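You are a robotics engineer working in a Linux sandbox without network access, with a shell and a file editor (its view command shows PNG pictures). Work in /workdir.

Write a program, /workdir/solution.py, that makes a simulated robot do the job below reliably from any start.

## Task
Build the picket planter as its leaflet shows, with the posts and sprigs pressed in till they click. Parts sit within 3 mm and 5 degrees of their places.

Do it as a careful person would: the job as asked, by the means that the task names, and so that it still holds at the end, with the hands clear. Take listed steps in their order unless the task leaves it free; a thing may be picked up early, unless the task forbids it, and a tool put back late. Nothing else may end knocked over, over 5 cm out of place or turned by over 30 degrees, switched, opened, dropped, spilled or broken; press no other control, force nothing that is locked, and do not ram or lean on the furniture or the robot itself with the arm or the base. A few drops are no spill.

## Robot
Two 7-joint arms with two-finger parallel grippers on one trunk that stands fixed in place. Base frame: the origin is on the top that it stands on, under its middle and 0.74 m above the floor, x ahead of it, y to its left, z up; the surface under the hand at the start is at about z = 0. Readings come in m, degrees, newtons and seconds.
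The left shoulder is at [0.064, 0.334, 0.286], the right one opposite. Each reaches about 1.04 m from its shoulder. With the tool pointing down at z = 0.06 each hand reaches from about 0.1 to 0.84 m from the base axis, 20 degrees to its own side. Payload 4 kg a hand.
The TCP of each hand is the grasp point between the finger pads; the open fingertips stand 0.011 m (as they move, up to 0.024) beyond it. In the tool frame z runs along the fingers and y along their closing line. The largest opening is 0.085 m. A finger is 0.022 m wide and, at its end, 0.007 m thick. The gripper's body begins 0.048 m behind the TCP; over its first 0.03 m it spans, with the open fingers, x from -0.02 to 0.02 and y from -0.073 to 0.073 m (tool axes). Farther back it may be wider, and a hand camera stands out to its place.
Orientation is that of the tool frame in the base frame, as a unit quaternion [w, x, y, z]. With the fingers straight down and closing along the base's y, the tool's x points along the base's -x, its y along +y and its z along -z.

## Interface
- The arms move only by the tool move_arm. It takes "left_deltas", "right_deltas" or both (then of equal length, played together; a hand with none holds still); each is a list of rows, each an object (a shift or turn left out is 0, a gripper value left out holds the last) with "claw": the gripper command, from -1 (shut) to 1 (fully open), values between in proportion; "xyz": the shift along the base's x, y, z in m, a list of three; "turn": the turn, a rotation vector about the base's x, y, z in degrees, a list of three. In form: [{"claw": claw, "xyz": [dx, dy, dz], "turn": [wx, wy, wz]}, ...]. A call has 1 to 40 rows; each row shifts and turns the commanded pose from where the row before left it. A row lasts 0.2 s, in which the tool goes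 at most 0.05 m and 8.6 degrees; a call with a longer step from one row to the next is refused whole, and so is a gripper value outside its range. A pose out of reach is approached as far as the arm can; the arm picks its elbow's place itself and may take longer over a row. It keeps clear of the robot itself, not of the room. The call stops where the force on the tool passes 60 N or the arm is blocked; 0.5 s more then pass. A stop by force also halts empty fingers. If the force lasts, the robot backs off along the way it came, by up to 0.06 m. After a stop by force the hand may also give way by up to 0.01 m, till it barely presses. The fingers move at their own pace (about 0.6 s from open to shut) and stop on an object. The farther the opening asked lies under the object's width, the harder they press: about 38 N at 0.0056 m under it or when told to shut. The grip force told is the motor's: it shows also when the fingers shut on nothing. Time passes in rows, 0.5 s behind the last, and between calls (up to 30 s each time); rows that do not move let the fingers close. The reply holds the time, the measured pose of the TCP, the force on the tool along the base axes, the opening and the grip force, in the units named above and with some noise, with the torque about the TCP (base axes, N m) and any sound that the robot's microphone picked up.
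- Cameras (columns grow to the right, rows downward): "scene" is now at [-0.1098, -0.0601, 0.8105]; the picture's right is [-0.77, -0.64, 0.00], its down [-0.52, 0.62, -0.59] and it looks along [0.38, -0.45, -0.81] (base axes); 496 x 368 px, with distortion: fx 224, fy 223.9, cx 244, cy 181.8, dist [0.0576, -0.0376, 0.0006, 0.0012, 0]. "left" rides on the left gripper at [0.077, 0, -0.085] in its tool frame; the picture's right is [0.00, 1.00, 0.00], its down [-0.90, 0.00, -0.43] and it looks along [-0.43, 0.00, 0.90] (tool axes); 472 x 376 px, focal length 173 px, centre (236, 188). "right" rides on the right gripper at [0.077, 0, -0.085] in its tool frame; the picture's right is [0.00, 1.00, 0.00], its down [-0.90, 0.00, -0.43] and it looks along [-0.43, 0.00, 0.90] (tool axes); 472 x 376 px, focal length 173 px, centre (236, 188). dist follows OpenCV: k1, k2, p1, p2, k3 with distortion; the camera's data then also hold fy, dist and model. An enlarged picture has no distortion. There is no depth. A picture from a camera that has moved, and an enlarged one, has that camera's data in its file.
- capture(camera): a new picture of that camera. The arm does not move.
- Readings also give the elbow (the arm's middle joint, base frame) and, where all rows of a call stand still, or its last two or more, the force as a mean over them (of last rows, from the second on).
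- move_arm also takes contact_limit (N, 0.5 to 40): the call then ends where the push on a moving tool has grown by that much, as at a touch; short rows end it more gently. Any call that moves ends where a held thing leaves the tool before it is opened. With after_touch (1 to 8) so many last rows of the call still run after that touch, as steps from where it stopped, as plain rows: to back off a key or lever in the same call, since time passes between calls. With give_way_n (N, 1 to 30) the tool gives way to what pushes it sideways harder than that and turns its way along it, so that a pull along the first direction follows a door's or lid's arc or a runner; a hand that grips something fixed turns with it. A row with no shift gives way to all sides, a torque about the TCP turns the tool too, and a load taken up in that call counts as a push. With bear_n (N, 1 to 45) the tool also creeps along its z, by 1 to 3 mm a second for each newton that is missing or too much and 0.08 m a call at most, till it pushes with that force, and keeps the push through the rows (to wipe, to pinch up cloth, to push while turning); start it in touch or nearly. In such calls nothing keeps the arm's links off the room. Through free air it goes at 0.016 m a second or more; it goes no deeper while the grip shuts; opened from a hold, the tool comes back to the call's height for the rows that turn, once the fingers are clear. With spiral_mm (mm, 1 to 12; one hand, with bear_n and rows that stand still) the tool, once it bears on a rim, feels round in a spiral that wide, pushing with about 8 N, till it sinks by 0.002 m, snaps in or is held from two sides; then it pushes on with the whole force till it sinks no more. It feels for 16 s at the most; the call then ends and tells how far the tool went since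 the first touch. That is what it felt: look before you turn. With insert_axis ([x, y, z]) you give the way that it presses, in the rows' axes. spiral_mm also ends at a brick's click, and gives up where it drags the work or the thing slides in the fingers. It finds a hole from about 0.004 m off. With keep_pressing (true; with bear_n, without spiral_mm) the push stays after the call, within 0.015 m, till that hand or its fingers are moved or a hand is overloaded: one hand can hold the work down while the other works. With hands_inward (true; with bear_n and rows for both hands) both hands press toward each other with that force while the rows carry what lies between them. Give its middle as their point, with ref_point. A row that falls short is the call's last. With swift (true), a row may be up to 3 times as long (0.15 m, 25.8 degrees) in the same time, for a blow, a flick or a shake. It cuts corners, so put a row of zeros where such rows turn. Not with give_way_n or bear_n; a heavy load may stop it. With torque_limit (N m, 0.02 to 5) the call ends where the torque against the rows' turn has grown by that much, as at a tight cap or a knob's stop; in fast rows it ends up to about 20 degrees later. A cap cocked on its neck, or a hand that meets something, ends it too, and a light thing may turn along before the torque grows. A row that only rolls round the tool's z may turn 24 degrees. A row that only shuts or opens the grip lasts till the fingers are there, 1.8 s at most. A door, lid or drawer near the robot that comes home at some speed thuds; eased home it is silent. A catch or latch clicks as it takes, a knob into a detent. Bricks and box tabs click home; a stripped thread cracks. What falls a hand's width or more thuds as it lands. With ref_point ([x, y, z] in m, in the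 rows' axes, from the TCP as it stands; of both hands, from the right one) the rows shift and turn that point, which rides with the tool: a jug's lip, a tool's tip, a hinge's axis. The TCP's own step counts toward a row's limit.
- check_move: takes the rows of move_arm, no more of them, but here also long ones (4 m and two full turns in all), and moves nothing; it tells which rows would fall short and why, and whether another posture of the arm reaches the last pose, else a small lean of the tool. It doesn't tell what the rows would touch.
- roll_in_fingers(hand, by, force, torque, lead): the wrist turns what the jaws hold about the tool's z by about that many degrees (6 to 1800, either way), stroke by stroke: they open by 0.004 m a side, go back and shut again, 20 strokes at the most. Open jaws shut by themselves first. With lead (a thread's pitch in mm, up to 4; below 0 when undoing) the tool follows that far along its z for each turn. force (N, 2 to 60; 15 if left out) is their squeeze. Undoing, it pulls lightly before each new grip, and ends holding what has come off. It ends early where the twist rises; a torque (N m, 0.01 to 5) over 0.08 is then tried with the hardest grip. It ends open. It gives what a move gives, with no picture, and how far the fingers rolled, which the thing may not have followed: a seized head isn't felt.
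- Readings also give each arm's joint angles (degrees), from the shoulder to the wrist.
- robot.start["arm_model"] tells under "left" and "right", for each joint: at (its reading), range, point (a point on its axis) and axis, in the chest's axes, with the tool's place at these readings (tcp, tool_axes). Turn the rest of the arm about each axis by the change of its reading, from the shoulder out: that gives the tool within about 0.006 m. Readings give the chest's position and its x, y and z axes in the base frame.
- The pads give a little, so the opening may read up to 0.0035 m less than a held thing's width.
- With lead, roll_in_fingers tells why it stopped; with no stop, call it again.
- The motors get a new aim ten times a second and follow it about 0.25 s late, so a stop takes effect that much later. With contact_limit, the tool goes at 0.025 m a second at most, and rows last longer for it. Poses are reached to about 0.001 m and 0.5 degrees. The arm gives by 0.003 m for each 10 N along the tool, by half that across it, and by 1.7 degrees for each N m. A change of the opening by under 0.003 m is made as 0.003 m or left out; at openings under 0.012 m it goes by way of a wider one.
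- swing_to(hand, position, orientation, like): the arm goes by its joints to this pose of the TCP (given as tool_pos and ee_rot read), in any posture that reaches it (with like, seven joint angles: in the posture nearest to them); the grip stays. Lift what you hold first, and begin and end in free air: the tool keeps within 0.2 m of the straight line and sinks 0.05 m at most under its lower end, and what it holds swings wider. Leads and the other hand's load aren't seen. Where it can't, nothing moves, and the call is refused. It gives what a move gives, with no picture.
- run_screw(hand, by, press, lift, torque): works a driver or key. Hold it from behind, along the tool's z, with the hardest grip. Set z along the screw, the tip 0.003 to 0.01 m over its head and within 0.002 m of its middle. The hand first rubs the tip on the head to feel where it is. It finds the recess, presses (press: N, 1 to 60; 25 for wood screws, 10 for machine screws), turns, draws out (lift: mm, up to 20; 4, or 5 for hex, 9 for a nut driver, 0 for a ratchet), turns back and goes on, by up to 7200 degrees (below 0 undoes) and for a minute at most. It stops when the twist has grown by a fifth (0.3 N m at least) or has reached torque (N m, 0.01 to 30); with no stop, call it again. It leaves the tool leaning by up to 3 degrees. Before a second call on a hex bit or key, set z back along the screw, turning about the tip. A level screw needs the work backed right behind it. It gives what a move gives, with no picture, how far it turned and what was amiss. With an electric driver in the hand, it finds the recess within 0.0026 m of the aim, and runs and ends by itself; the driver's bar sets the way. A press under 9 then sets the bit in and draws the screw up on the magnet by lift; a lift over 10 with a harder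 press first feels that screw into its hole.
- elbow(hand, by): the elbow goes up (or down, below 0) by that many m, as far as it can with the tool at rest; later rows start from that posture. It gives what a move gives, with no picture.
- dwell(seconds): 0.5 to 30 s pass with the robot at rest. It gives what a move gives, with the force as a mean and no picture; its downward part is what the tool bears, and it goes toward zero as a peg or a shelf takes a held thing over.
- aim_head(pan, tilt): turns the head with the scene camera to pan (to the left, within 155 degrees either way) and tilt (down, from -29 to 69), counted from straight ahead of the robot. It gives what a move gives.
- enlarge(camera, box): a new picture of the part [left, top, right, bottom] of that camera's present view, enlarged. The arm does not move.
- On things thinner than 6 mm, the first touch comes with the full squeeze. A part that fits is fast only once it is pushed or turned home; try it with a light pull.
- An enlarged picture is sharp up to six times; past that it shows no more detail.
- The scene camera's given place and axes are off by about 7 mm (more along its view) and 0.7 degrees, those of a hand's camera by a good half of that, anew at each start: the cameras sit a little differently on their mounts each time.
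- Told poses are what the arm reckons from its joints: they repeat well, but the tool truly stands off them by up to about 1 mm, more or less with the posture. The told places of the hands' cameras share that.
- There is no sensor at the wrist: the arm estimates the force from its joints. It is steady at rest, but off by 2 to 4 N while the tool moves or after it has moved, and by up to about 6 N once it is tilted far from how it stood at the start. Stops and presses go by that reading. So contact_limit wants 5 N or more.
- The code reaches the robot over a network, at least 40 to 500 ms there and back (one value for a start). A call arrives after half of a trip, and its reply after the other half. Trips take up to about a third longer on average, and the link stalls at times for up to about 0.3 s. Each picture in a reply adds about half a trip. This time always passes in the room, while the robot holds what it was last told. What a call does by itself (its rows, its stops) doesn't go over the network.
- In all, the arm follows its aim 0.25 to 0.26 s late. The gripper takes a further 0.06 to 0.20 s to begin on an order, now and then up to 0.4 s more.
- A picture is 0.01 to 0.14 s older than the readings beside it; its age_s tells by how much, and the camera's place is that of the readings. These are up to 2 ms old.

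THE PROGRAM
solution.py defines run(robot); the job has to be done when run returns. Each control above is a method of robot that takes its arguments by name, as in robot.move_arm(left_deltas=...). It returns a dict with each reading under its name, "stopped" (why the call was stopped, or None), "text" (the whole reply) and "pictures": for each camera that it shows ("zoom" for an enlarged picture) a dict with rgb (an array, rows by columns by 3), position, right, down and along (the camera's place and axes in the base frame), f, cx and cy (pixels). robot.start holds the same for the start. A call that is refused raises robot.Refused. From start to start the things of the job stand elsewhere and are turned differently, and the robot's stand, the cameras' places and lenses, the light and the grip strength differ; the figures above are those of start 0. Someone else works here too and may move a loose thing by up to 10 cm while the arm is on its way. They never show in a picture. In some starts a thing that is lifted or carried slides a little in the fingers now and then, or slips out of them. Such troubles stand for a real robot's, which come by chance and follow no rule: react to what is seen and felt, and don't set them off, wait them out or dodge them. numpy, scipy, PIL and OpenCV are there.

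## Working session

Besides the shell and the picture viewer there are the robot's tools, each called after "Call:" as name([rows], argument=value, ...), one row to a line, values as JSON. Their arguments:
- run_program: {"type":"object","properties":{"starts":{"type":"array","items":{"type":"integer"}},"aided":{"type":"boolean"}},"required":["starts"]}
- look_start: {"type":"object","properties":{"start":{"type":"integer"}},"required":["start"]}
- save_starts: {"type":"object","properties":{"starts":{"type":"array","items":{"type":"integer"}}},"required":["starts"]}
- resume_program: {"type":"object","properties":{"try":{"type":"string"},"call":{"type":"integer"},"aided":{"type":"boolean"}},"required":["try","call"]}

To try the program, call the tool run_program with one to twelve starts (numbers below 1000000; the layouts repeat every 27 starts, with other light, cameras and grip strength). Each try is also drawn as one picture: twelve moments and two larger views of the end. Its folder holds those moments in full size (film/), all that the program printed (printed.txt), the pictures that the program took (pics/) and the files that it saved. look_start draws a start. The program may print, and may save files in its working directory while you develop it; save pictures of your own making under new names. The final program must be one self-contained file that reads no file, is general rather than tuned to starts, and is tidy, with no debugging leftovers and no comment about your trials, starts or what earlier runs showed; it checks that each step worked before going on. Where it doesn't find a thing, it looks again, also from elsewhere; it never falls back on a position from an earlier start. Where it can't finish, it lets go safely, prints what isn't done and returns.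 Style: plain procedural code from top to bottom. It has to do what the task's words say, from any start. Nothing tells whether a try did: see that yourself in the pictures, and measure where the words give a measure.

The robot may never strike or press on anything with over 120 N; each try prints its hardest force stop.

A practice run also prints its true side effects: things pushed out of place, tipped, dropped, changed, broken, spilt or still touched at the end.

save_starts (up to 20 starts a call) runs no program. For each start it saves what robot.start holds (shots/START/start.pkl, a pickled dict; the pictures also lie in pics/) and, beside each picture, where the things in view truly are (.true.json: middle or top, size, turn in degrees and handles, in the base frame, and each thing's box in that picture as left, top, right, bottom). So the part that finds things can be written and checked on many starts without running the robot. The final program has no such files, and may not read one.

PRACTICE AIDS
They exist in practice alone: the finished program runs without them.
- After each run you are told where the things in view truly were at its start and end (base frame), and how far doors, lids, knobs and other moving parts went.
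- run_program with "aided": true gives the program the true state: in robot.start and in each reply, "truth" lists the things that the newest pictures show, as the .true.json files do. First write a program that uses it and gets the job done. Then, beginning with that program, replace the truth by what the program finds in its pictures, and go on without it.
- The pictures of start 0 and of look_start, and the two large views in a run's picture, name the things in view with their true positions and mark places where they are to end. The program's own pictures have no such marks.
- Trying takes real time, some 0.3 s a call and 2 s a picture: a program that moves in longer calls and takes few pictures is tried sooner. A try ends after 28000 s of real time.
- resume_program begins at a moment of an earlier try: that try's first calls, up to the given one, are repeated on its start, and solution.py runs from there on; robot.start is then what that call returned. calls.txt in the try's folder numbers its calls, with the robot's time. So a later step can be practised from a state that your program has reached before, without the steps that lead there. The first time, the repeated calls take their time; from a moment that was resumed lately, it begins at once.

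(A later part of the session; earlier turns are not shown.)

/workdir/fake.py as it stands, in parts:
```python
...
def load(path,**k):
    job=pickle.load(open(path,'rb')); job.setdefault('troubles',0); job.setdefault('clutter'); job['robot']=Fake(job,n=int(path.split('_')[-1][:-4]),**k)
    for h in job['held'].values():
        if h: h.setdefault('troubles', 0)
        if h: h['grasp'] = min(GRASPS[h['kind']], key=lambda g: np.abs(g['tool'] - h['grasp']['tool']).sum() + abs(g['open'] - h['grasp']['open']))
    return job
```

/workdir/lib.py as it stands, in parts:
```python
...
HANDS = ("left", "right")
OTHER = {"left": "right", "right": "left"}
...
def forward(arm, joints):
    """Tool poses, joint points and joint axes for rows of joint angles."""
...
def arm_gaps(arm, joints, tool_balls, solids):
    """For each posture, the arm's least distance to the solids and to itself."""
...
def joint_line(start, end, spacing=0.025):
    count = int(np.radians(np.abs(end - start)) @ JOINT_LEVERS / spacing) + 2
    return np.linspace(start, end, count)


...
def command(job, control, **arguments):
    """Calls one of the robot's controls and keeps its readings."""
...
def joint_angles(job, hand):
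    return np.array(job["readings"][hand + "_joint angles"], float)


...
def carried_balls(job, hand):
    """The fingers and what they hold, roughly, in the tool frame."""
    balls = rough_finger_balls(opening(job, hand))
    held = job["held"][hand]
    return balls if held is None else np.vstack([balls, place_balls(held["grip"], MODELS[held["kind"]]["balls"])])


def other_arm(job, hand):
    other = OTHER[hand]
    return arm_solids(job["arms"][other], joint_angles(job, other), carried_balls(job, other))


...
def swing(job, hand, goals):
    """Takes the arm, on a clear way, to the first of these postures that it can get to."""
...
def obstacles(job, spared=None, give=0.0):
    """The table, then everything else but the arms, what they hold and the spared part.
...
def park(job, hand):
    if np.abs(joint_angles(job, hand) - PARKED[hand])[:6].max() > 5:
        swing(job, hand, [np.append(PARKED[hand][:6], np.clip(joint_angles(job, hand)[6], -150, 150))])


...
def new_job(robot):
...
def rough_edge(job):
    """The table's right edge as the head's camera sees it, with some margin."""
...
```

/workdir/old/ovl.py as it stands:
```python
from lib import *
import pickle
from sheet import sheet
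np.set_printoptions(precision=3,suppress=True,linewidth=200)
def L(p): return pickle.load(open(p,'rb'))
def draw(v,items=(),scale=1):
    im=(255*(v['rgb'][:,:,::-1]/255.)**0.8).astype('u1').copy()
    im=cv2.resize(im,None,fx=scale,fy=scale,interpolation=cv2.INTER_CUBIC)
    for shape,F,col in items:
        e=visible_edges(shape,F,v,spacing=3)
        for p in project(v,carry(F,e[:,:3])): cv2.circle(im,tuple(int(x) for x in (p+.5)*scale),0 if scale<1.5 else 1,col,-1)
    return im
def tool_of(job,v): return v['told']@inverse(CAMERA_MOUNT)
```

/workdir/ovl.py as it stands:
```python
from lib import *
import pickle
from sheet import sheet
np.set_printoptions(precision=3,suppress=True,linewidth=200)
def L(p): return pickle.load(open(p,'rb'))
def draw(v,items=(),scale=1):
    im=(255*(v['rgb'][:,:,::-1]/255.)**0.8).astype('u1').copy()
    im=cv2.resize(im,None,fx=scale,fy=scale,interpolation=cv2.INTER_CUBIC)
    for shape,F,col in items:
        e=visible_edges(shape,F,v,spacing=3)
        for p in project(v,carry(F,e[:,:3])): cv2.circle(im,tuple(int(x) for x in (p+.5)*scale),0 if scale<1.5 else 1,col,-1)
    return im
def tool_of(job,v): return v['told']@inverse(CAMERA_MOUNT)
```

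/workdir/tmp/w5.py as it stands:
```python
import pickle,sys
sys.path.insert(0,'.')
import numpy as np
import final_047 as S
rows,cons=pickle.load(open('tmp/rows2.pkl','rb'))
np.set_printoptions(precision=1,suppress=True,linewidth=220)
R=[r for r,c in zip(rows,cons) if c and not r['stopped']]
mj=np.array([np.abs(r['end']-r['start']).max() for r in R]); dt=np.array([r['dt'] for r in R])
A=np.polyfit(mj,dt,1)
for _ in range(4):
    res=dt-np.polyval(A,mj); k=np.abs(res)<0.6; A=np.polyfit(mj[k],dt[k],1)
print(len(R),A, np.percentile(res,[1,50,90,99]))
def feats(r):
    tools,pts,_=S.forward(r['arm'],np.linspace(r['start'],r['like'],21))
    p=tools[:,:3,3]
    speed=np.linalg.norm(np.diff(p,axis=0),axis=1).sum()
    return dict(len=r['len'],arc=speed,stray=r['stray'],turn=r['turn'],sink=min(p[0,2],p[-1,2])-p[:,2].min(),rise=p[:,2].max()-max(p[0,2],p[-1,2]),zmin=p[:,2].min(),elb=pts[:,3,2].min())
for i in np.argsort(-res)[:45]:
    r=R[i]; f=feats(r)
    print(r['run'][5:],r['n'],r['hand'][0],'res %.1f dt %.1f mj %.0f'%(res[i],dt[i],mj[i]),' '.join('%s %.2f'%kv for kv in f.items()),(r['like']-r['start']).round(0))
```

```bash
cd /workdir && cat >> tmp/w5.py <<'E'
print()
L=np.array([r['len'] for r in R]); ratio=L/np.maximum(mj,1)*100
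for a,b in zip([0,.2,.4,.6,.8,1,1.2,1.4,1.6],[.2,.4,.6,.8,1,1.2,1.4,1.6,3]):
    k=(ratio>=a)&(ratio<b)&(mj>30)
    if k.sum(): print(a,b,k.sum(),np.percentile(res[k],[0,10,50,90,100]).round(2))
for j in range(7):
    k=np.array([np.abs(r['end']-r['start']).argmax()==j for r in R])&(mj>30)
    print(j,k.sum(),np.percentile(res[k],[0,10,50,90,100]).round(2))
E
python3 tmp/w5.py | tail -17; for r in 050 051 052; do echo == $r; cat runs/${r}_start126/printed.txt | cut -c1-260; cat runs/${r}_start126/calls.txt | tail -12; done
```

```text
0 0.2 322 [-0.9 -0.1  0.   0.3  3.2]
0.2 0.4 432 [-0.7 -0.3  0.   0.3  4.9]
0.4 0.6 449 [-0.7 -0.3 -0.   0.3  2.9]
0.6 0.8 428 [-0.7 -0.3 -0.   0.3  3.4]
0.8 1 261 [-0.6 -0.3 -0.   0.4  1.9]
1 1.2 138 [-0.5 -0.3 -0.   0.4  2.3]
1.2 1.4 55 [-0.4 -0.3  0.   0.2  2.3]
1.4 1.6 27 [-0.3 -0.2  0.1  1.1  2.5]
1.6 3 19 [-0.4 -0.3  0.1  0.7  0.9]
0 339 [-0.9 -0.5 -0.3  0.1  0.9]
1 97 [-0.4 -0.3 -0.1  0.5  1.4]
2 188 [-0.7 -0.5 -0.2  0.2  0.8]
3 79 [-0.6 -0.4 -0.2  0.1  2.5]
4 312 [-0.4 -0.1  0.1  0.5  4.9]
5 435 [-0.2 -0.1  0.1  0.3  2.4]
6 681 [-0.2 -0.1  0.1  0.4  3.4]
== 050
{'right_tool_pos': [0.6746, -0.2673, 0.5512], 'right_ee_rot': [0.524, -0.526, 0.574, -0.345], 'right_contact_force': [-26.6, -4.8, 37.9], 'right_moment': [-0.99, 7.73, 0.81], 'right_opening': 0.0056, 'right_grasp_force': 31.0, 'right_joint angles': [64.7, 1.3,
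dwell [-1.5, -0.1, 2.1] [-0.14, 0.45, -0.02]
0 [0.6608, -0.2671, 0.5416] [-0.7, 0.3, 1.9] [-0.15, 0.44, 0.01] [67.7, -2.2, 64.4, 107.5, -110.6, 5.9, 7.6] None
1 [0.6596, -0.2674, 0.5418] [-0.2, 0.0, 2.0] [-0.1, 0.45, 0.0] [67.2, -2.5, 63.7, 107.6, -111.6, 5.6, 8.9] None
2 [0.6576, -0.267, 0.5418] [-0.3, 0.0, 1.7] [-0.1, 0.42, -0.03] [65.9, -2.9, 61.9, 107.9, -113.9, 5.0, 11.3] None
3 [0.6552, -0.2671, 0.5415] [0.2, 0.3, 1.1] [-0.14, 0.26, -0.09] [64.1, -3.3, 59.7, 108.2, -116.1, 4.6, 13.7] None
4 [0.6529, -0.2671, 0.5424] [0.7, 1.2, 0.6] [-0.15, 0.32, -0.19] [62.5, -3.7, 57.7, 108.3, -117.7, 4.1, 15.5] None
[0.6232, -0.2672, 0.542] [-0.8, 0.1, 2.4] [0.0, 0.54, -0.1] [36.0, -6.4, 29.8, 111.7, -130.1, 2.8, 27.5] None
[0.6743, -0.2677, 0.5415] [-2.4, 0.3, 2.5] [-0.2, 0.27, -0.13] [79.5, 3.9, 83.2, 105.8, -100.9, 13.8, -5.9] stopped in row 28 (right hand): the force on the tool changed by as much as was asked; the commanded pose now lies on the row's line, as far along as th
520 1338.0 s swing_to
521 1339.2 s swing_to
522 1340.3 s swing_to
523 1344.6 s swing_to
524 1346.2 s dwell
525 1347.7 s move_arm
526 1349.1 s move_arm
527 1350.6 s move_arm
528 1352.0 s move_arm
529 1353.5 s move_arm
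530 1355.3 s move_arm
531 1361.7 s move_arm
== 051
{'right_tool_pos': [0.2268, -0.6854, 0.2014], 'right_ee_rot': [-0.053, -0.14, 0.95, -0.275], 'right_contact_force': [-1.8, -0.7, 0.6], 'right_moment': [0.12, 0.04, 0.14], 'right_opening': 0.005, 'right_grasp_force': 29.3, 'right_joint angles': [75.3, -12.6, 11
511 1315.0 s swing_to
512 1317.6 s swing_to
513 1319.8 s swing_to
514 1319.9 s enlarge
515 1324.3 s move_arm
516 1327.4 s move_arm
517 1328.6 s move_arm
518 1330.1 s move_arm
519 1331.3 s move_arm
520 1337.3 s swing_to
521 1338.5 s swing_to
522 1339.6 s swing_to
== 052
goal [ 0.634 -0.286  0.512] got [-0.  0.  0.] dq [-2.7  0.6 -2.  -0.2  6.1  0.6 -6.7] F [-2.0, 0.7, 2.2] dt 4.9 None
     then [ 0. -0.  0.] F [-2.0, 0.6, 2.7]
goal [ 0.512 -0.572  0.33 ] got [0. 0. 0.] dq [ 0.2 -0.9 -0.8  0.   2.2 -1.2 -1.7] F [0.4, -0.4, 2.0] dt 2.9 None
     then [0. 0. 0.] F [0.5, -0.4, 2.0]
goal [ 0.226 -0.685  0.201] got [-0.001  0.001  0.001] dq [-3.1 -1.2 -4.3  0.   0.5 -1.8 -1. ] F [1.2, 1.2, 0.6] dt 1.9 None
     then [0.001 0.    0.   ] F [0.8, 1.3, 0.5]
goal [ 0.639 -0.27   0.45 ] got [0.001 0.    0.001] dq [ 0.5  0.1  0.5 -0.1 -0.3  0.   0.1] F [-2.0, 0.6, 0.9] dt 4.7 None
     then [0.001 0.    0.001] F [-2.0, 0.6, 0.9]
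goal [ 0.505 -0.567  0.324] got [ 0. -0.  0.] dq [ 0.6 -1.  -0.4 -0.2  1.7 -1.4 -1.5] F [1.2, -0.1, 2.2] dt 2.1 None
     then [0. 0. 0.] F [0.9, 0.3, 1.9]
goal [ 0.226 -0.685  0.201] got [-0.     0.001 -0.   ] dq [-2.8 -1.7 -4.6  0.1  1.4 -2.5 -1.9] F [0.7, 0.7, 1.7] dt 2.0 None
     then [ 0.001  0.001 -0.   ] F [0.7, 0.6, 1.6]
refused [  68.   -2.   64.  108. -111.    6.    8.] it found no way there; nothing moved
523 1344.5 s swing_to
524 1345.6 s dwell
525 1348.5 s swing_to
526 1349.7 s dwell
527 1351.6 s swing_to
528 1352.8 s dwell
529 1357.5 s swing_to
530 1358.7 s dwell
531 1360.8 s swing_to
532 1362.0 s dwell
533 1364.0 s swing_to
534 1365.2 s dwell
```

```bash
cd /workdir && cat > tmp/w6.py <<'E'
import pickle,sys
sys.path.insert(0,'.')
import numpy as np
import final_047 as S
rows,cons=pickle.load(open('tmp/rows2.pkl','rb'))
print(len(rows),cons.sum())
np.set_printoptions(precision=2,suppress=True,linewidth=220)
R=[r for r,c in zip(rows,cons) if c and not r['stopped']]
W=np.array([1,1,1,1,1,1,1.])
D=np.array([np.abs(r['end']-r['start']) for r in R]); dt=np.array([r['dt'] for r in R])
from scipy.optimize import least_squares
f=lambda p:(np.maximum(D[:,:4].max(1)*p[1],D[:,4:].max(1)*p[2])+p[0]-dt)
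p=least_squares(f,[.9,.045,.05],loss='cauchy',f_scale=0.15).x; print(p*[1,100,100]); res=-f(p)
st=np.array([r['stray'] for r in R]); L=np.array([r['len'] for r in R])
for a in np.arange(0,.16,.01):
    k=(st>=a)&(st<a+.01)
    if k.sum(): print('%.2f'%a,k.sum(),np.percentile(res[k],[0,10,50,90,100]).round(2),(res[k]>0.8).mean().round(3))
for a in np.arange(0,1,.1):
    k=(L>=a)&(L<a+.1)
    if k.sum(): print('len %.2f'%a,k.sum(),np.percentile(res[k],[0,10,50,90,100]).round(2),(res[k]>0.8).mean().round(3))
E
python3 tmp/w6.py; sed -n 1,40p tmp/w4.py
```

```text
9215 4820
[0.91 4.39 5.01]
0.00 2455 [-0.5  -0.15  0.    0.25  3.11] 0.012
0.01 774 [-0.45 -0.15  0.01  0.31  1.3 ] 0.022
0.02 453 [-0.4  -0.15  0.01  0.33  2.84] 0.024
0.03 295 [-0.35 -0.13  0.03  0.36  1.23] 0.024
0.04 182 [-0.26 -0.15  0.    0.38  2.24] 0.049
0.05 120 [-0.32 -0.15  0.06  0.65  2.97] 0.083
0.06 83 [-0.21 -0.13  0.08  0.59  1.75] 0.084
0.07 82 [-0.28 -0.15  0.03  0.37  2.82] 0.049
0.08 51 [-0.18 -0.15  0.03  0.55  2.4 ] 0.078
0.09 42 [-0.2  -0.14  0.01  0.48  3.3 ] 0.048
0.10 71 [-0.29 -0.13  0.    0.27  1.08] 0.042
0.11 207 [-0.22 -0.14  0.05  0.53  4.77] 0.072
0.12 5 [-0.28 -0.22 -0.1   0.3   0.5 ] 0.0
len 0.00 1813 [-0.36 -0.15 -0.01  0.21  3.11] 0.007
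len 0.10 1205 [-0.5  -0.15  0.02  0.33  2.84] 0.022
len 0.20 796 [-0.45 -0.14  0.02  0.34  2.38] 0.028
len 0.30 471 [-0.32 -0.14  0.02  0.44  4.77] 0.053
len 0.40 269 [-0.28 -0.13  0.05  0.47  3.3 ] 0.048
len 0.50 156 [-0.29 -0.14  0.05  0.56  2.27] 0.058
len 0.60 79 [-0.19 -0.11  0.08  0.62  2.61] 0.089
len 0.70 27 [-0.21 -0.09  0.    0.8   1.99] 0.111
len 0.80 4 [-0.13  0.    0.36  0.88  1.08] 0.25
import sys; sys.path.insert(0,'/workdir')
from ovl import *
np.set_printoptions(precision=2,suppress=True,linewidth=220)
rows=L('tmp/rows.pkl')
D=np.array([np.abs(r['end']-r['start']) for r in rows]); dt=np.array([r['dt'] for r in rows])
cons=np.array([k>0 and rows[k-1]['n']==r['n']-1 and rows[k-1]['run']==r['run'] and rows[k-1]['hand']==r['hand'] and not r['stopped'] for k,r in enumerate(rows)])
tl=[]
for r in rows:
    T,P,_=forward(r['arm'],np.linspace(r['start'],r['end'],21)); p=T[:,:3,3]
    r['len']=np.linalg.norm(np.diff(p,axis=0),axis=1).sum(); r['stray']=np.linalg.norm(p-np.linspace(p[0],p[-1],21),axis=1).max()
    r['turn']=sum(turn_angles(T[k],T[k+1:k+2])[0] for k in range(20)); r['p']=p
ln=np.array([r['len'] for r in rows]); tn=np.array([r['turn'] for r in rows]); m=D.max(1)
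print(cons.sum())
im=np.full((600,1500,3),255,np.uint8)
for k,(x,top,n) in enumerate(((m,160,'max joint 0-160'),(ln,1.2,'length 0-1.2'),(tn,200,'turn 0-200'))):
    for xx,t,l in zip(x[cons],dt[cons],ln[cons]):
        if xx<top and t<9: cv2.circle(im,(int(500*k+490*xx/top),int(595-t*65)),1,(int(255*max(0,1-l/0.7)),0,int(255*min(1,l/0.7))),-1)
    cv2.putText(im,n,(500*k+10,20),0,0.6,(0,0,0))
cv2.imwrite('tmp/a.png',im)
pickle.dump((rows,cons),open('tmp/rows2.pkl','wb'))
```

```bash
cd /workdir && cat parts/54_survey.py; cat build.sh; sed -n 80,200p exp/dev.py
```

```text
# ---------------------------------------------------------------- taking stock

WORK_AREA = [(0.45, 0.54), (0.47, 0.18), (0.28, 0.12), (0.08, 0.14), (0.1, 0.5), (0.28, 0.4)]
NEXT_DOOR = [(0.45, 0.76), (0.18, 0.76), (0.2, 0.9), (0.43, 0.9)]


def new_job(robot):
    start = robot.start
    job = {"robot": robot,
           "readings": {key: value for key, value in start.items() if key.startswith(HANDS)},
           "arms": {hand: read_arm(start["arm_model"][hand], np.array(start["chest position"])) for hand in HANDS},
           "mount_error": {camera: np.eye(4) for camera in (*HANDS, "scene")},
           "rng": np.random.default_rng(0),
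           "edge": None, "far": 0.685,       # the table's right edge (y) and, till it is seen, a limit ahead (x)
           "base": None, "rack": None, "holder": None, "leaflet": None,
           "border": None,                   # the y beyond which other people's things stand
           "clutter": None,                  # solids round those things, once they have been mapped
           "loose": [],                      # parts that stand or lie about: kind and frame
           "held": dict.fromkeys(HANDS),     # for each hand None, or kind, grasp and the part's frame in the tool's
           "built": [],                      # indices into PLACES
           "failed": [],                     # tool poses at which a pick did not work
           "troubles": 0,                    # failed steps since the last part went in
           "clicked": False}
    job["aim"] = {hand: tool_pose(job, hand) for hand in HANDS}
    return job


def rough_edge(job):
    """The table's right edge as the head's camera sees it, with some margin."""
    edge = table_edge(make_view(job, "scene", job["robot"].start["pictures"]["scene"]))
    for pan in (-60, -35, -85):
        if edge is None:
            command(job, "aim_head", pan=pan, tilt=50)
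            edge = table_edge(make_view(job, "scene", command(job, "capture", camera="scene")["pictures"]["scene"]))
    if edge is None:
        raise Trouble("the table was not found")
    return edge + 0.02


def overview(job, spots, slant=0):
    """Pictures of these spots (x, and y from the table's edge) from above, by a hand's camera."""
    views = []
    for x, y in spots:
        centre = (x, job["edge"] + y - 0.02, 0.02)
        camera, hand = "left" if centre[1] > 0.2 else "right", holding_hand(job)
        park(job, OTHER[camera])
        swing(job, camera, outlooks(job, camera, patch(centre, 0.17), 0.42, slant=slant))
        view = [close_up(job, camera, patch(centre, 0.23))]
        views += without(view, job["held"][hand]["kind"], held_frame(job, hand)) if hand else view
    return views


def base_views(job, hand, points, slant):
    """Pictures by one hand's camera, from three sides, of these points (in the base's frame)."""
    park(job, OTHER[hand])
    views = []
    for _ in range(3):
        views.append(look_at(job, hand, carry(job["base"], points), 0.33, unlike=views, slant=slant))
    return views


def find_kit(job, views):
    """Finds the base, the rack and what stands round them; tells whether all were found."""
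    job["base"] = find_base(job, views)
    if job["base"] is None:
        return False
    if not calibrate(job, [view for hand in HANDS[::-1] for view in base_views(job, hand, patch(0.04 * Z, 0.105), 15)]):
        return False
    for view in views:
        view["frame"] = view["told"] @ job["mount_error"][view["camera"]]
    job["edge"], job["far"] = find_table(job, views)
    leaflet, holder, rack = find_leaflet(job, views), find_holder(job, views), find_rack(job, views)
    if leaflet is None or holder is None or rack is None:
        return False
    job.update(leaflet=leaflet, holder=holder, rack=rack, border=rack[1, 3] + 0.105)
    job["loose"] = [{"kind": kind, "frame": rack @ slot, "slot": slot} for kind, slot in SLOTS]
    return True


def first_survey(job, slant):
    """Finds the table and the whole kit, in pictures taken at this slant."""
    job["edge"] = rough_edge(job)
    views = overview(job, WORK_AREA, slant)
    if not find_kit(job, views):
        raise Trouble("the kit was not found")
    find_loose_parts(job, views)


def missing_kinds(job):
    """The kinds of the parts that are neither built in, nor held, nor at a known place."""
    kinds = [kind for place, (kind, _) in enumerate(PLACES) if place not in job["built"]]
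    for part in job["loose"] + [held for held in job["held"].values() if held]:
        kinds.remove(part["kind"])
    return kinds


def find_again(job, views, name, parts):
    """The frame of a thing with these parts in it, where it was or else near there; None if it isn't seen."""
    shape, before = joined_shape(name, parts), job[name]
    near = sorted(views, key=lambda view: -lookup(view, patch(before[:3, 3], 0.14))[2].sum())[:4]
    samples = np.vstack([MODELS[name]["samples"]]
                        + [placed_samples(frame, MODELS[kind]["samples"]) * [1, 1, 1, 1, 0.4] for kind, frame in parts])
    steps = table_grid(np.arange(-0.13, 0.131, 0.01), np.arange(-0.13, 0.131, 0.01)).reshape(-1, 3)
    guess, _ = best_fit(views, before @ flat_frames(steps, range(-42, 43, 6)), samples[::2], (8, 8, 0, 0, 0, 5), 3)
    stayed, moved = (fit_shape(shape, start, near, (9, 9, 1, 0, 0, 5)) for start in (before, guess))
    frame, share = moved if moved[1] > stayed[1] + 0.05 else stayed
    return levelled(frame) if share > 0.25 else None


def filled_slots(job, views):
    """The parts that stand in the rack."""
    parts = []
    for kind, slot in SLOTS:
        frame = job["rack"] @ slot
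        if colour_scores(views, frame, MODELS[kind]["samples"]) > 0.6:
            parts.append({"kind": kind, "frame": frame, "slot": slot})
    return parts


def unsettled_parts(job, views):
    """The posts or panels that stand in the planter without being known to be home."""
    parts, hiders = [], placed_pieces(job["base"], planter_shape(job)["pieces"])
    for kind, frame in (PLACES[place] for place in open_places(job)):
        if kind not in SPRIG_LEAVES and colour_scores(views, job["base"] @ frame, MODELS[kind]["samples"]) > 0.85:
            frame, share = fit_shape(MODELS[kind]["shape"], job["base"] @ frame, views, (2, 2, 12, 2, 4, 2),
                                     hiders=hiders, tries=500)
            parts += [{"kind": kind, "frame": frame}] * int(share > 0.4)
    return parts


def find_loose_parts(job, views):
    for name, parts in (("holder", []),
                        ("rack", [(part["kind"], part["slot"]) for part in job["loose"] if "slot" in part])):
        frame = find_again(job, views, name, parts)
        job[name] = job[name] if frame is None else frame
    job["loose"] = []
    for part in filled_slots(job, views) + unsettled_parts(job, views):
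        job["loose"] += [part] * (part["kind"] in missing_kinds(job))
    for part in built_parts(job) + job["loose"]:
        views = without(views, part["kind"], part["frame"])
    for finder in (standing_sprigs, lying_sprigs):
        for kind, frame in finder(job, views, [kind for kind in missing_kinds(job) if kind in SPRIG_LEAVES]):
            job["loose"].append({"kind": kind, "frame": frame})
            views = without(views, kind, frame)
    for kind in [kind for kind in missing_kinds(job)[::-1] if kind not in SPRIG_LEAVES]:
        frame = lying_white_part(job, views, kind, obstacles(job))
        if frame is not None:
            job["loose"].append({"kind": kind, "frame": frame})
            views = without(views, kind, frame)


def take_stock(job, views):
    """Finds everything anew; tells whether nothing is missing."""
    base = find_again(job, views, "base", [PLACES[place] for place in job["built"]])
    job["base"] = job["base"] if base is None else base
    find_loose_parts(job, views)
    return base is not None and not missing_kinds(job)


def has_strayed(job, part):
    return "slot" not in part and extent(part["kind"], part["frame"])[:, 1].max() > job["border"] - 0.02


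def survey_again(job):
    """Looks over the table again; if something is still missing, from other sides too, and then beyond the border."""
    views = overview(job, WORK_AREA)
    if is_fenced(job):
        views += base_views(job, "left" if job["held"]["right"] else "right", patch(0.13 * Z, 0.12, 0.11), 35)
    if not take_stock(job, views):
        views += overview(job, WORK_AREA, 30)
        take_stock(job, views)
    if not holding_hand(job) and (missing_kinds(job) or any(has_strayed(job, part) for part in job["loose"])):
        beyond = overview(job, NEXT_DOOR) + overview(job, NEXT_DOOR, 30)
        job["clutter"] = find_clutter(job, beyond)
        take_stock(job, views + beyond)
#!/bin/bash
# usage: build.sh [experiment file]
cd /workdir
cat parts/*.py > lib.py
if [ -n "$1" ]; then cat lib.py "$@" > solution.py; else cp lib.py solution.py; fi
python3 -m py_compile solution.py
    def sighted(ok, job, hand, place, *a, **k):
        r = home_pose(job, hand, place); print('  aim', fr(job['base']), 'to go', ((r - tool_pose(job, hand))[:3, 3] * 1000).round(1), rotation_between(tool_pose(job, hand)[:3, :3], r[:3, :3]).round(1))
    wrap('sight_part', sighted)
    wrap('fit_held', lambda r, job, h, v, slack: JOB.update(shares=[max([r[1]] + (JOB.get('shares', []) if slack > 1 else []))]))
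    wrap('next_step', before=lambda job: snapshot(job))
    wrap('pick_up', before=lambda job, o: print('PICK', now(), o['part']['kind'], opt(o), 'cost %.1f give %.3f' % (o['cost'], o['give']), fr(o['frame'])))
    wrap('pass_over', before=lambda job, h, gr: print('PASS', now(), opt({'hand': OTHER[h], 'grasp': gr})))
    wrap('set_in', before=lambda job, h, p: print('SET', now(), p, opt(dict(job['held'][h], hand=h))))
    wrap('feel_for_hole', lambda r, job, h: print('  spiral', job['robot'].last['text'].split('since the first touch')[-1][:30]))
    wrap('is_seated', lambda r, job, p, *a: print('  seated', r, '%.2f' % JOB['share'], truth_of(PLACES[p][0], job['base'] @ PLACES[p][1])))
    ls = g['least_squares']
    def lsq(*a, **k):
        r = ls(*a, **k); print('  calib', len(r.fun), 'max res %.1f' % np.abs(r.fun).max()); return r
    g['least_squares'] = lsq
    wrap('seek_in_fingers', before=lambda job, h: print('  SEEK'))
    wrap('lay_down', before=lambda job, h: print('LAY', now(), h))
    wrap('press_from_above', before=lambda job, p: print('PRESS', now(), p))
    wrap('recover', before=lambda job: (snapshot(job), print('RECOVER', now(), state(job, 'left'), state(job, 'right'))))
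    def stock(r, job, *a):
        print('STOCK', now(), 'base', fr(job['base']), 'rack', fr(job['rack']), 'holder', fr(job['holder']), 'edge %.3f' % job['edge'], 'missing', missing_kinds(job))
        for p in job['loose']:
            if 'slot' not in p: print('     ', p['kind'], fr(p['frame']))
    wrap('take_stock', stock); wrap('first_survey', stock)
    for name in ('find_way', 'outlooks', 'choose_pick', 'plan_pass', 'place_options', 'make_view', 'rate_postures', 'find_edges', 'climb'): wrap(name)
def summary():
    pickle.dump(SWINGS, open('swings.pkl', 'wb'))
    job = JOB['job']; r = job['robot']
    print('TIMES robot', {k: round(v) for k, v in r.spent.items()}, 'own', {k: round(v) for k, v in JOB['spent'].items()})
    if r.truth:
        try:
            look_at(job, 'right', patch(carry(job['base'], 0.08 * Z), 0.13), 0.36, slant=20); park(job, 'right')
            print('TRUE base', truth_of('base', job['base']), [truth_of(p['kind'], p['frame']) for p in built_parts(job)])
        except Trouble as e: print(e)
    print('END built', len(job['built']), 'calls', r.calls, 't %.0f' % r.t)
_run = run
def run(robot):
    trace()
    try: _run(robot)
    finally: snapshot(JOB['job']); summary()
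def fresh(robot, path):
    job = restore(robot, path); job['robot'].calls = 0
    job['readings'] = {k: v for k, v in robot.start.items() if k.startswith(HANDS)}; job['aim'] = {h: tool_pose(job, h) for h in HANDS}
    return job
def which(robot):
    import glob
    for p in glob.glob('/workdir/shots/*/start.pkl'):
        s = pickle.load(open(p, 'rb'))
        if np.allclose(s['pictures']['scene']['along'], robot.start['pictures']['scene']['along'], atol=0.004) and np.allclose(s['right_tool_pos'], robot.start['right_tool_pos'], atol=0.002): return int(p.split('/')[-2])
```

```bash
cd /workdir && cat > tmp/w7.py <<'E'
import pickle,sys
sys.path.insert(0,'.')
import numpy as np
rows,cons=pickle.load(open('tmp/rows2.pkl','rb'))
R=[r for r,c in zip(rows,cons) if c and not r['stopped']]
D=np.array([np.abs(r['end']-r['start']) for r in R]); dt=np.array([r['dt'] for r in R])
res=dt-(np.maximum(D[:,:4].max(1)*.0439,D[:,4:].max(1)*.0501)+.91)
out=[dict(hand=R[i]['hand'],start=R[i]['start'],like=R[i]['like'],res=res[i]) for i in np.argsort(-res)[:110]]
pickle.dump(out,open('tmp/slow.pkl','wb')); print(len(out),out[-1]['res'])
E
python3 tmp/w7.py
cat > exp/e54.py <<'E'

import pickle, time
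def run(robot):
    job = new_job(robot); job['edge'] = rough_edge(job); print('edge', job['edge'])
    np.set_printoptions(precision=0, suppress=True, linewidth=200)
    out = []
    for h in HANDS: park(job, h)
    cases = sorted(pickle.load(open('/workdir/tmp/slow.pkl', 'rb')), key=lambda c: c['hand'])
    for c in cases:
        h = c['hand']; arm = job['arms'][h]
        park(job, OTHER[h])
        solids = obstacles(job) + other_arm(job, h)
        if arm_gaps(arm, joint_line(c['start'], c['like']), carried_balls(job, h), solids).min() < 0.02: continue
        try:
            swing(job, h, [c['start']])
            t0 = command(job, 'dwell', seconds=0.5)['time']; a = joint_angles(job, h)
            T = forward(arm, c['like'][None])[0][0]; x, y, z, w = Rotation.from_matrix(T[:3, :3]).as_quat().tolist()
            r = command(job, 'swing_to', hand=h, position=T[:3, 3].tolist(), orientation=[w, x, y, z], like=c['like'].tolist()); job['aim'][h] = T
        except (Trouble, robot.Refused) as e:
            print('fail', e); continue
        b = joint_angles(job, h); D = np.abs(b - a); res = r['time'] - t0 - (max(D[:4].max() * .0439, D[4:].max() * .0501) + .91)
        p = forward(arm, np.linspace(a, b, 21))[0][:, :3, 3]
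        print(h[0], 'was %.1f now %.1f' % (c['res'], res), 'len %.2f stray %.3f' % (np.linalg.norm(p[-1] - p[0]), np.linalg.norm(p - np.linspace(p[0], p[-1], 21), axis=1).max()), a, b, r['stopped'])
        out.append(dict(c, a=a, b=b, now=res))
    pickle.dump(out, open('res.pkl', 'wb'))
E
./build.sh exp/e54.py
```

```text
110 0.8094399999999999
```

Call:
run_program(starts=[0])

```text
start 0: the program ran to its end; ended at 816 s after 272 calls; force stops 0; side effects: none; picture: runs/054_start0/film.png
truly, at the start (base frame, m): planter base middle [0.22, -0.368, 0.026], turned -88.0 degrees; fence panel middle [0.177, -0.16, 0.053], turned -92.0 degrees; fence panel middle [0.227, -0.162, 0.053], turned -92.0 degrees; fence panel middle [0.277, -0.163, 0.053], turned -92.0 degrees; fence panel middle [0.327, -0.165, 0.053], turned -92.0 degrees; corner post middle [0.124, -0.095, 0.058], turned -92.0 degrees; corner post middle [0.122, -0.137, 0.058], turned -92.0 degrees; corner post middle [0.121, -0.179, 0.058], turned -92.0 degrees; corner post middle [0.12, -0.221, 0.058], turned -92.0 degrees; tall mandarin sprig middle [0.426, -0.255, 0.017], turned 169.0 degrees; blossom sprig middle [0.24, -0.643, 0.018], turned 85.0 degrees; blossom sprig middle [0.035, -0.521, 0.018], turned -148.0 degrees; short mandarin sprig middle [0.373, -0.368, 0.025], turned -14.0 degrees; short mandarin sprig middle [0.374, -0.663, 0.025], turned 57.0 degrees; short mandarin sprig middle [0.458, -0.57, 0.025], turned -17.0 degrees; short mandarin sprig middle [0.465, -0.361, 0.025], turned -48.0 degrees
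truly, at the end (base frame, m): planter base middle [0.22, -0.368, 0.026], turned -88.0 degrees; fence panel middle [0.177, -0.16, 0.053], turned -92.0 degrees; fence panel middle [0.227, -0.162, 0.053], turned -92.0 degrees; fence panel middle [0.277, -0.163, 0.053], turned -92.0 degrees; fence panel middle [0.327, -0.165, 0.053], turned -92.0 degrees; corner post middle [0.124, -0.095, 0.058], turned -92.0 degrees; corner post middle [0.122, -0.137, 0.058], turned -92.0 degrees; corner post middle [0.121, -0.179, 0.058], turned -92.0 degrees; corner post middle [0.12, -0.221, 0.058], turned -92.0 degrees; tall mandarin sprig middle [0.426, -0.255, 0.017], turned 169.0 degrees; blossom sprig middle [0.24, -0.643, 0.018], turned 85.0 degrees; blossom sprig middle [0.035, -0.521, 0.018], turned -148.0 degrees; short mandarin sprig middle [0.373, -0.368, 0.025], turned -14.0 degrees; short mandarin sprig middle [0.374, -0.663, 0.025], turned 57.0 degrees; short mandarin sprig middle [0.458, -0.57, 0.025], turned -17.0 degrees; short mandarin sprig middle [0.465, -0.361, 0.025], turned -48.0 degrees
 7.  68.  47.  32.   4.] None
l was 0.8 now 0.6 len 0.10 stray 0.002 [ 52.  22.  -3.  66. -10.  73.  84.] [ 62.  29.   0.  65. -14.  71.  78.] None
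l was 0.8 now 0.6 len 0.53 stray 0.059 [  27.  -21.    6.   88.  -89.  -38. -144.] [  53.   10.   -3.   82. -110.  -47. -138.] None
l was 0.8 now 0.1 len 0.09 stray 0.016 [ 18.  46. -62.  93. -66. -24.  95.] [ 39.  51. -63.  72. -76. -50.  53.] None
l was 0.8 now 0.6 len 0.18 stray 0.111 [  50.   10.   -5.   82. -110.  -47. -138.] [  25.    8.   -4.   87.  -70.   54. -128.] None
l was 0.8 now 0.1 len 0.08 stray 0.001 [ 50.  28.   3.  56. -24.  37. 107.] [ 54.  28.   4.  50. -18.  34. 108.] None
r was 2.2 now -0.1 len 0.20 stray 0.045 [-160.   41.  -99.  126.   -8.   65.  106.] [-145.  -26. -142.   93.   -4.  102.    4.] None
r was 1.5 now -0.1 len 0.45 stray 0.113 [ 62.  10.  -9. 126.  39.  94.  15.] [ 83. -26.   3.  84.  -5.  74. -12.] None
r was 1.1 now 0.9 len 0.20 stray 0.013 [31. -1. 29. 97. -8. 64. 29.] [ 34.  -0.  22. 110.  -5.  78.  23.] None
r was 1.0 now -0.0 len 0.28 stray 0.014 [  12.   35. -130.   23.  -11.   82.   19.] [   1.   45. -156.   16.  -19.  100.   13.] None
r was 1.0 now -0.1 len 0.66 stray 0.100 [   1.   45. -156.   16.  -19.  100.   13.] [  28.   -4. -134.   33.  -39.   72.   11.] None
r was 1.0 now -0.1 len 0.60 stray 0.104 [ -24.   10. -123.   16.   -5.  -32.  159.] [ -31.   11. -114.   55.   -1.   13.  125.] None
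r was 1.0 now -0.1 len 0.15 stray 0.009 [ -3. -22.  -4.  77.  22.  61.  41.] [  1. -28.   0.  75.   1.  85.  40.] None
r was 1.0 now -0.1 len 0.17 stray 0.011 [49. -9. 22. 83. -5. 73. 21.] [ 18. -16.  11.  78.  -5.  79.  26.] None
r was 1.0 now 1.4 len 0.23 stray 0.044 [ -88.   -1.   55.  110.  154. -105.  156.] [-111.   -0.   82.  127.  127.  -79.  163.] None
r was 0.9 now -0.1 len 0.05 stray 0.005 [-45. -32. -45. 121.  -1.  77. -94.] [-30. -11. -44. 121.   8.  72.  74.] None
r was 0.9 now 0.7 len 0.12 stray 0.004 [ -11.   24.  -51.   47. -118.  105.  -98.] [ -18.   29.  -46.   53. -120.  106. -102.] None
r was 0.9 now -0.1 len 0.03 stray 0.000 [-38.  -2.  -9. 115.  12.  66.  69.] [-19.  -4.  -2. 119.  18.  64.  99.] None
r was 0.8 now -0.1 len 0.40 stray 0.046 [105. -39. -49.  74.  51.  41.  90.] [104. -36. -33.  41.  68.  76. 100.] None
r was 0.8 now -0.1 len 0.32 stray 0.066 [ 77.  -4. -28.  32.  26.  -2.  90.] [119.   2. -76.  66. -34. -66.  81.] None
r was 0.8 now -0.1 len 0.47 stray 0.104 [-50. -25. -27. 124.  14.  11.  12.] [-90. -26. -51. 134.  31.  81. -22.] None
```

```bash
cd /workdir && cp final_047.py solution.py; cat runs/054_start0/printed.txt | cut -c1-200
```

```text
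edge -0.735
l was 2.8 now -0.4 len 0.12 stray 0.031 [  34.   12.    1.  105.   33.   -8. -110.] [ 28.  26.   0.  97.  79. -36. -87.] None
l was 2.8 now -0.2 len 0.44 stray 0.075 [153.  22.  44.   8.  65. -84. -15.] [134.  12.  95.  20.  30. -56.  67.] None
l was 2.4 now -0.1 len 0.22 stray 0.053 [  48.   32.  -19.   85. -120.    3.   64.] [  46.   38.  -48.   71. -154.  -59.    3.] None
l was 2.4 now -0.1 len 0.25 stray 0.028 [  37.   35.  -47.   84. -137.  -31. -126.] [  28.    7.  -69.  111. -101.  -24.  -52.] None
l was 2.0 now -0.1 len 0.30 stray 0.043 [ 28.   8. -28. 110. -24.  33.  90.] [ 11.  -3. -41. 107.  48.  48. 153.] None
l was 1.5 now -0.1 len 0.63 stray 0.110 [129.  12.  88.  19.  33. -55.  67.] [117.   5.  96.  95.  50. -80.  26.] None
l was 1.3 now -0.2 len 0.15 stray 0.010 [ 57.  56. -61.  45. -95. -67.  22.] [  73.   63.  -64.   20. -108.  -85.  -10.] None
l was 1.1 now 0.6 len 0.36 stray 0.025 [ 151.   30.    3.   56.   51.   27. -135.] [ 154.   22.  -17.   50.   76.   11. -125.] None
l was 1.1 now -0.2 len 0.48 stray 0.110 [155. -34. -32.  84.  23.  47. -99.] [143. -14.   3. 103.  -2.  86. -79.] None
l was 1.1 now -0.1 len 0.78 stray 0.108 [ 155.   22.  -15.   50.   73.   10. -123.] [ 140.  -13.   -5.   31.   88.   -4. -145.] None
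l was 1.1 now 0.5 len 0.57 stray 0.114 [ 74.  -1.  -0. 114.  -8.  66.  93.] [24. -1.  5. 96. -6. 25. 96.] None
l was 1.0 now -0.1 len 0.25 stray 0.014 [52. 15. -6. 74. -1. 57. 84.] [73. 29. -3. 74. -3. 47. 65.] None
l was 1.0 now -0.1 len 0.32 stray 0.024 [ 147.   -0.  -10.   88.   25.   50. -113.] [ 158.  -22.  -23.   86.   28.   49. -107.] None
l was 1.0 now 0.7 len 0.18 stray 0.010 [  91.  -31.   48.   37.   21.   36. -164.] [  82.  -27.   57.   45.    2.   57. -166.] None
l was 1.0 now -0.2 len 0.58 stray 0.090 [153.  19. -10.  36.  38.  48. 147.] [167. -18.  46.  49. -28.  20. 132.] None
l was 1.0 now 0.6 len 0.10 stray 0.003 [  1. -19.  -8.  77.  -0.  80. 150.] [  2. -28.   0.  75.   1.  85. 149.] None
l was 1.0 now -0.1 len 0.16 stray 0.008 [ 12. -12.   0.  70.  -8.  82.  -4.] [  0. -28.   0.  75.  -0.  85.  -4.] None
l was 1.0 now -0.1 len 0.26 stray 0.044 [ -79.  -12. -101.   91.  -59.   54.   33.] [ -78.  -21. -138.   88.   -8.   67.  148.] None
l was 1.0 now -0.1 len 0.04 stray 0.001 [  4. -25.   0.  76.  -3.  84.  73.] [  2. -28.   0.  75.   1.  85.  74.] None
l was 1.0 now -0.2 len 0.39 stray 0.080 [ 46. -10. -35.  81. -56. -98. -27.] [ 27. -11.  12.  42. -86. -64. -17.] None
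l was 1.0 now 0.1 len 0.17 stray 0.006 [59. 24.  4. 73.  0. 67. -6.] [66. 17. -2. 75. -8. 70. -5.] None
l was 1.0 now -0.0 len 0.27 stray 0.015 [54. 20. -5. 64. -0. 61. 82.] [74. 36. -2. 61. -3. 53. 64.] None
l was 1.0 now 0.0 len 0.19 stray 0.015 [ 25.  -3.  11.  65. -15.  83.  34.] [  3. -24.  -0.  74.  -2.  85.  35.] None
l was 1.0 now -0.0 len 0.15 stray 0.006 [ 11. -10.  -0.  71. -14.  82.  19.] [  3. -24.   0.  74.  -3.  85.  19.] None
l was 0.9 now 0.7 len 0.30 stray 0.026 [49.  4. -3. 96. 40. 37. 56.] [ 71.  17.  -1. 105.  56.  18.  55.] None
l was 0.9 now -0.1 len 0.08 stray 0.001 [137.  18.  -1.  75.   8.  50. -57.] [139.  18.   7.  82.   4.  49. -59.] None
l was 0.9 now -0.1 len 0.13 stray 0.014 [  3. -16.  -3.  79.  27.  39. -13.] [  3.  -9.  -7.  82.  44.  11. -10.] None
l was 0.9 now -0.1 len 0.19 stray 0.068 [  30.    6.  -66.  111. -103.  -23.  -51.] [  34.   30.  -57.   77. -149.  -75.  -29.] None
l was 0.9 now 0.1 len 0.71 stray 0.085 [168.  41.  68.  11.  56.  63. -83.] [166.  76.  67.  23.  10.  78. -67.] None
l was 0.9 now -0.2 len 0.05 stray 0.001 [76. 21. -2. 70. -4. 71. -7.] [ 73.  27.  -5.  67.  -2.  70. -24.] None
l was 0.9 now 0.0 len 0.12 stray 0.005 [ 11. -18.   0.  76.  -5.  79.  40.] [  1. -28.  -0.  75.   1.  85.  40.] None
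l was 0.9 now -0.2 len 0.42 stray 0.077 [ 15. -27.  -4.  68. -30.  18.  83.] [  3. -28.   0.  75.   2.  85.  92.] None
l was 0.8 now -0.2 len 0.07 stray 0.001 [138.  21.   2.  77.   9.  50. -56.] [138.  18.  -0.  75.   7.  51. -56.] None
l was 0.8 now 0.0 len 0.26 stray 0.051 [ 29. -10.  10.  78.  45.  48.   6.] [  0. -28.   0.  75.  -0.  85.   6.] None
l was 0.8 now -0.1 len 0.10 stray 0.004 [29. -9.  5. 66. 54. 17.  6.] [ 28. -13.   7.  68.  47.  32.   4.] None
l was 0.8 now 0.6 len 0.10 stray 0.002 [ 52.  22.  -3.  66. -10.  73.  84.] [ 62.  29.   0.  65. -14.  71.  78.] None
l was 0.8 now 0.6 len 0.53 stray 0.059 [  27.  -21.    6.   88.  -89.  -38. -144.] [  53.   10.   -3.   82. -110.  -47. -138.] None
l was 0.8 now 0.1 len 0.09 stray 0.016 [ 18.  46. -62.  93. -66. -24.  95.] [ 39.  51. -63.  72. -76. -50.  53.] None
l was 0.8 now 0.6 len 0.18 stray 0.111 [  50.   10.   -5.   82. -110.  -47. -138.] [  25.    8.   -4.   87.  -70.   54. -128.] None
l was 0.8 now 0.1 len 0.08 stray 0.001 [ 50.  28.   3.  56. -24.  37. 107.] [ 54.  28.   4.  50. -18.  34. 108.] None
r was 2.2 now -0.1 len 0.20 stray 0.045 [-160.   41.  -99.  126.   -8.   65.  106.] [-145.  -26. -142.   93.   -4.  102.    4.] None
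r was 1.5 now -0.1 len 0.45 stray 0.113 [ 62.  10.  -9. 126.  39.  94.  15.] [ 83. -26.   3.  84.  -5.  74. -12.] None
r was 1.1 now 0.9 len 0.20 stray 0.013 [31. -1. 29. 97. -8. 64. 29.] [ 34.  -0.  22. 110.  -5.  78.  23.] None
r was 1.0 now -0.0 len 0.28 stray 0.014 [  12.   35. -130.   23.  -11.   82.   19.] [   1.   45. -156.   16.  -19.  100.   13.] None
r was 1.0 now -0.1 len 0.66 stray 0.100 [   1.   45. -156.   16.  -19.  100.   13.] [  28.   -4. -134.   33.  -39.   72.   11.] None
r was 1.0 now -0.1 len 0.60 stray 0.104 [ -24.   10. -123.   16.   -5.  -32.  159.] [ -31.   11. -114.   55.   -1.   13.  125.] None
r was 1.0 now -0.1 len 0.15 stray 0.009 [ -3. -22.  -4.  77.  22.  61.  41.] [  1. -28.   0.  75.   1.  85.  40.] None
r was 1.0 now -0.1 len 0.17 stray 0.011 [49. -9. 22. 83. -5. 73. 21.] [ 18. -16.  11.  78.  -5.  79.  26.] None
r was 1.0 now 1.4 len 0.23 stray 0.044 [ -88.   -1.   55.  110.  154. -105.  156.] [-111.   -0.   82.  127.  127.  -79.  163.] None
r was 0.9 now -0.1 len 0.05 stray 0.005 [-45. -32. -45. 121.  -1.  77. -94.] [-30. -11. -44. 121.   8.  72.  74.] None
r was 0.9 now 0.7 len 0.12 stray 0.004 [ -11.   24.  -51.   47. -118.  105.  -98.] [ -18.   29.  -46.   53. -120.  106. -102.] None
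r was 0.9 now -0.1 len 0.03 stray 0.000 [-38.  -2.  -9. 115.  12.  66.  69.] [-19.  -4.  -2. 119.  18.  64.  99.] None
r was 0.8 now -0.1 len 0.40 stray 0.046 [105. -39. -49.  74.  51.  41.  90.] [104. -36. -33.  41.  68.  76. 100.] None
r was 0.8 now -0.1 len 0.32 stray 0.066 [ 77.  -4. -28.  32.  26.  -2.  90.] [119.   2. -76.  66. -34. -66.  81.] None
r was 0.8 now -0.1 len 0.47 stray 0.104 [-50. -25. -27. 124.  14.  11.  12.] [-90. -26. -51. 134.  31.  81. -22.] None
```

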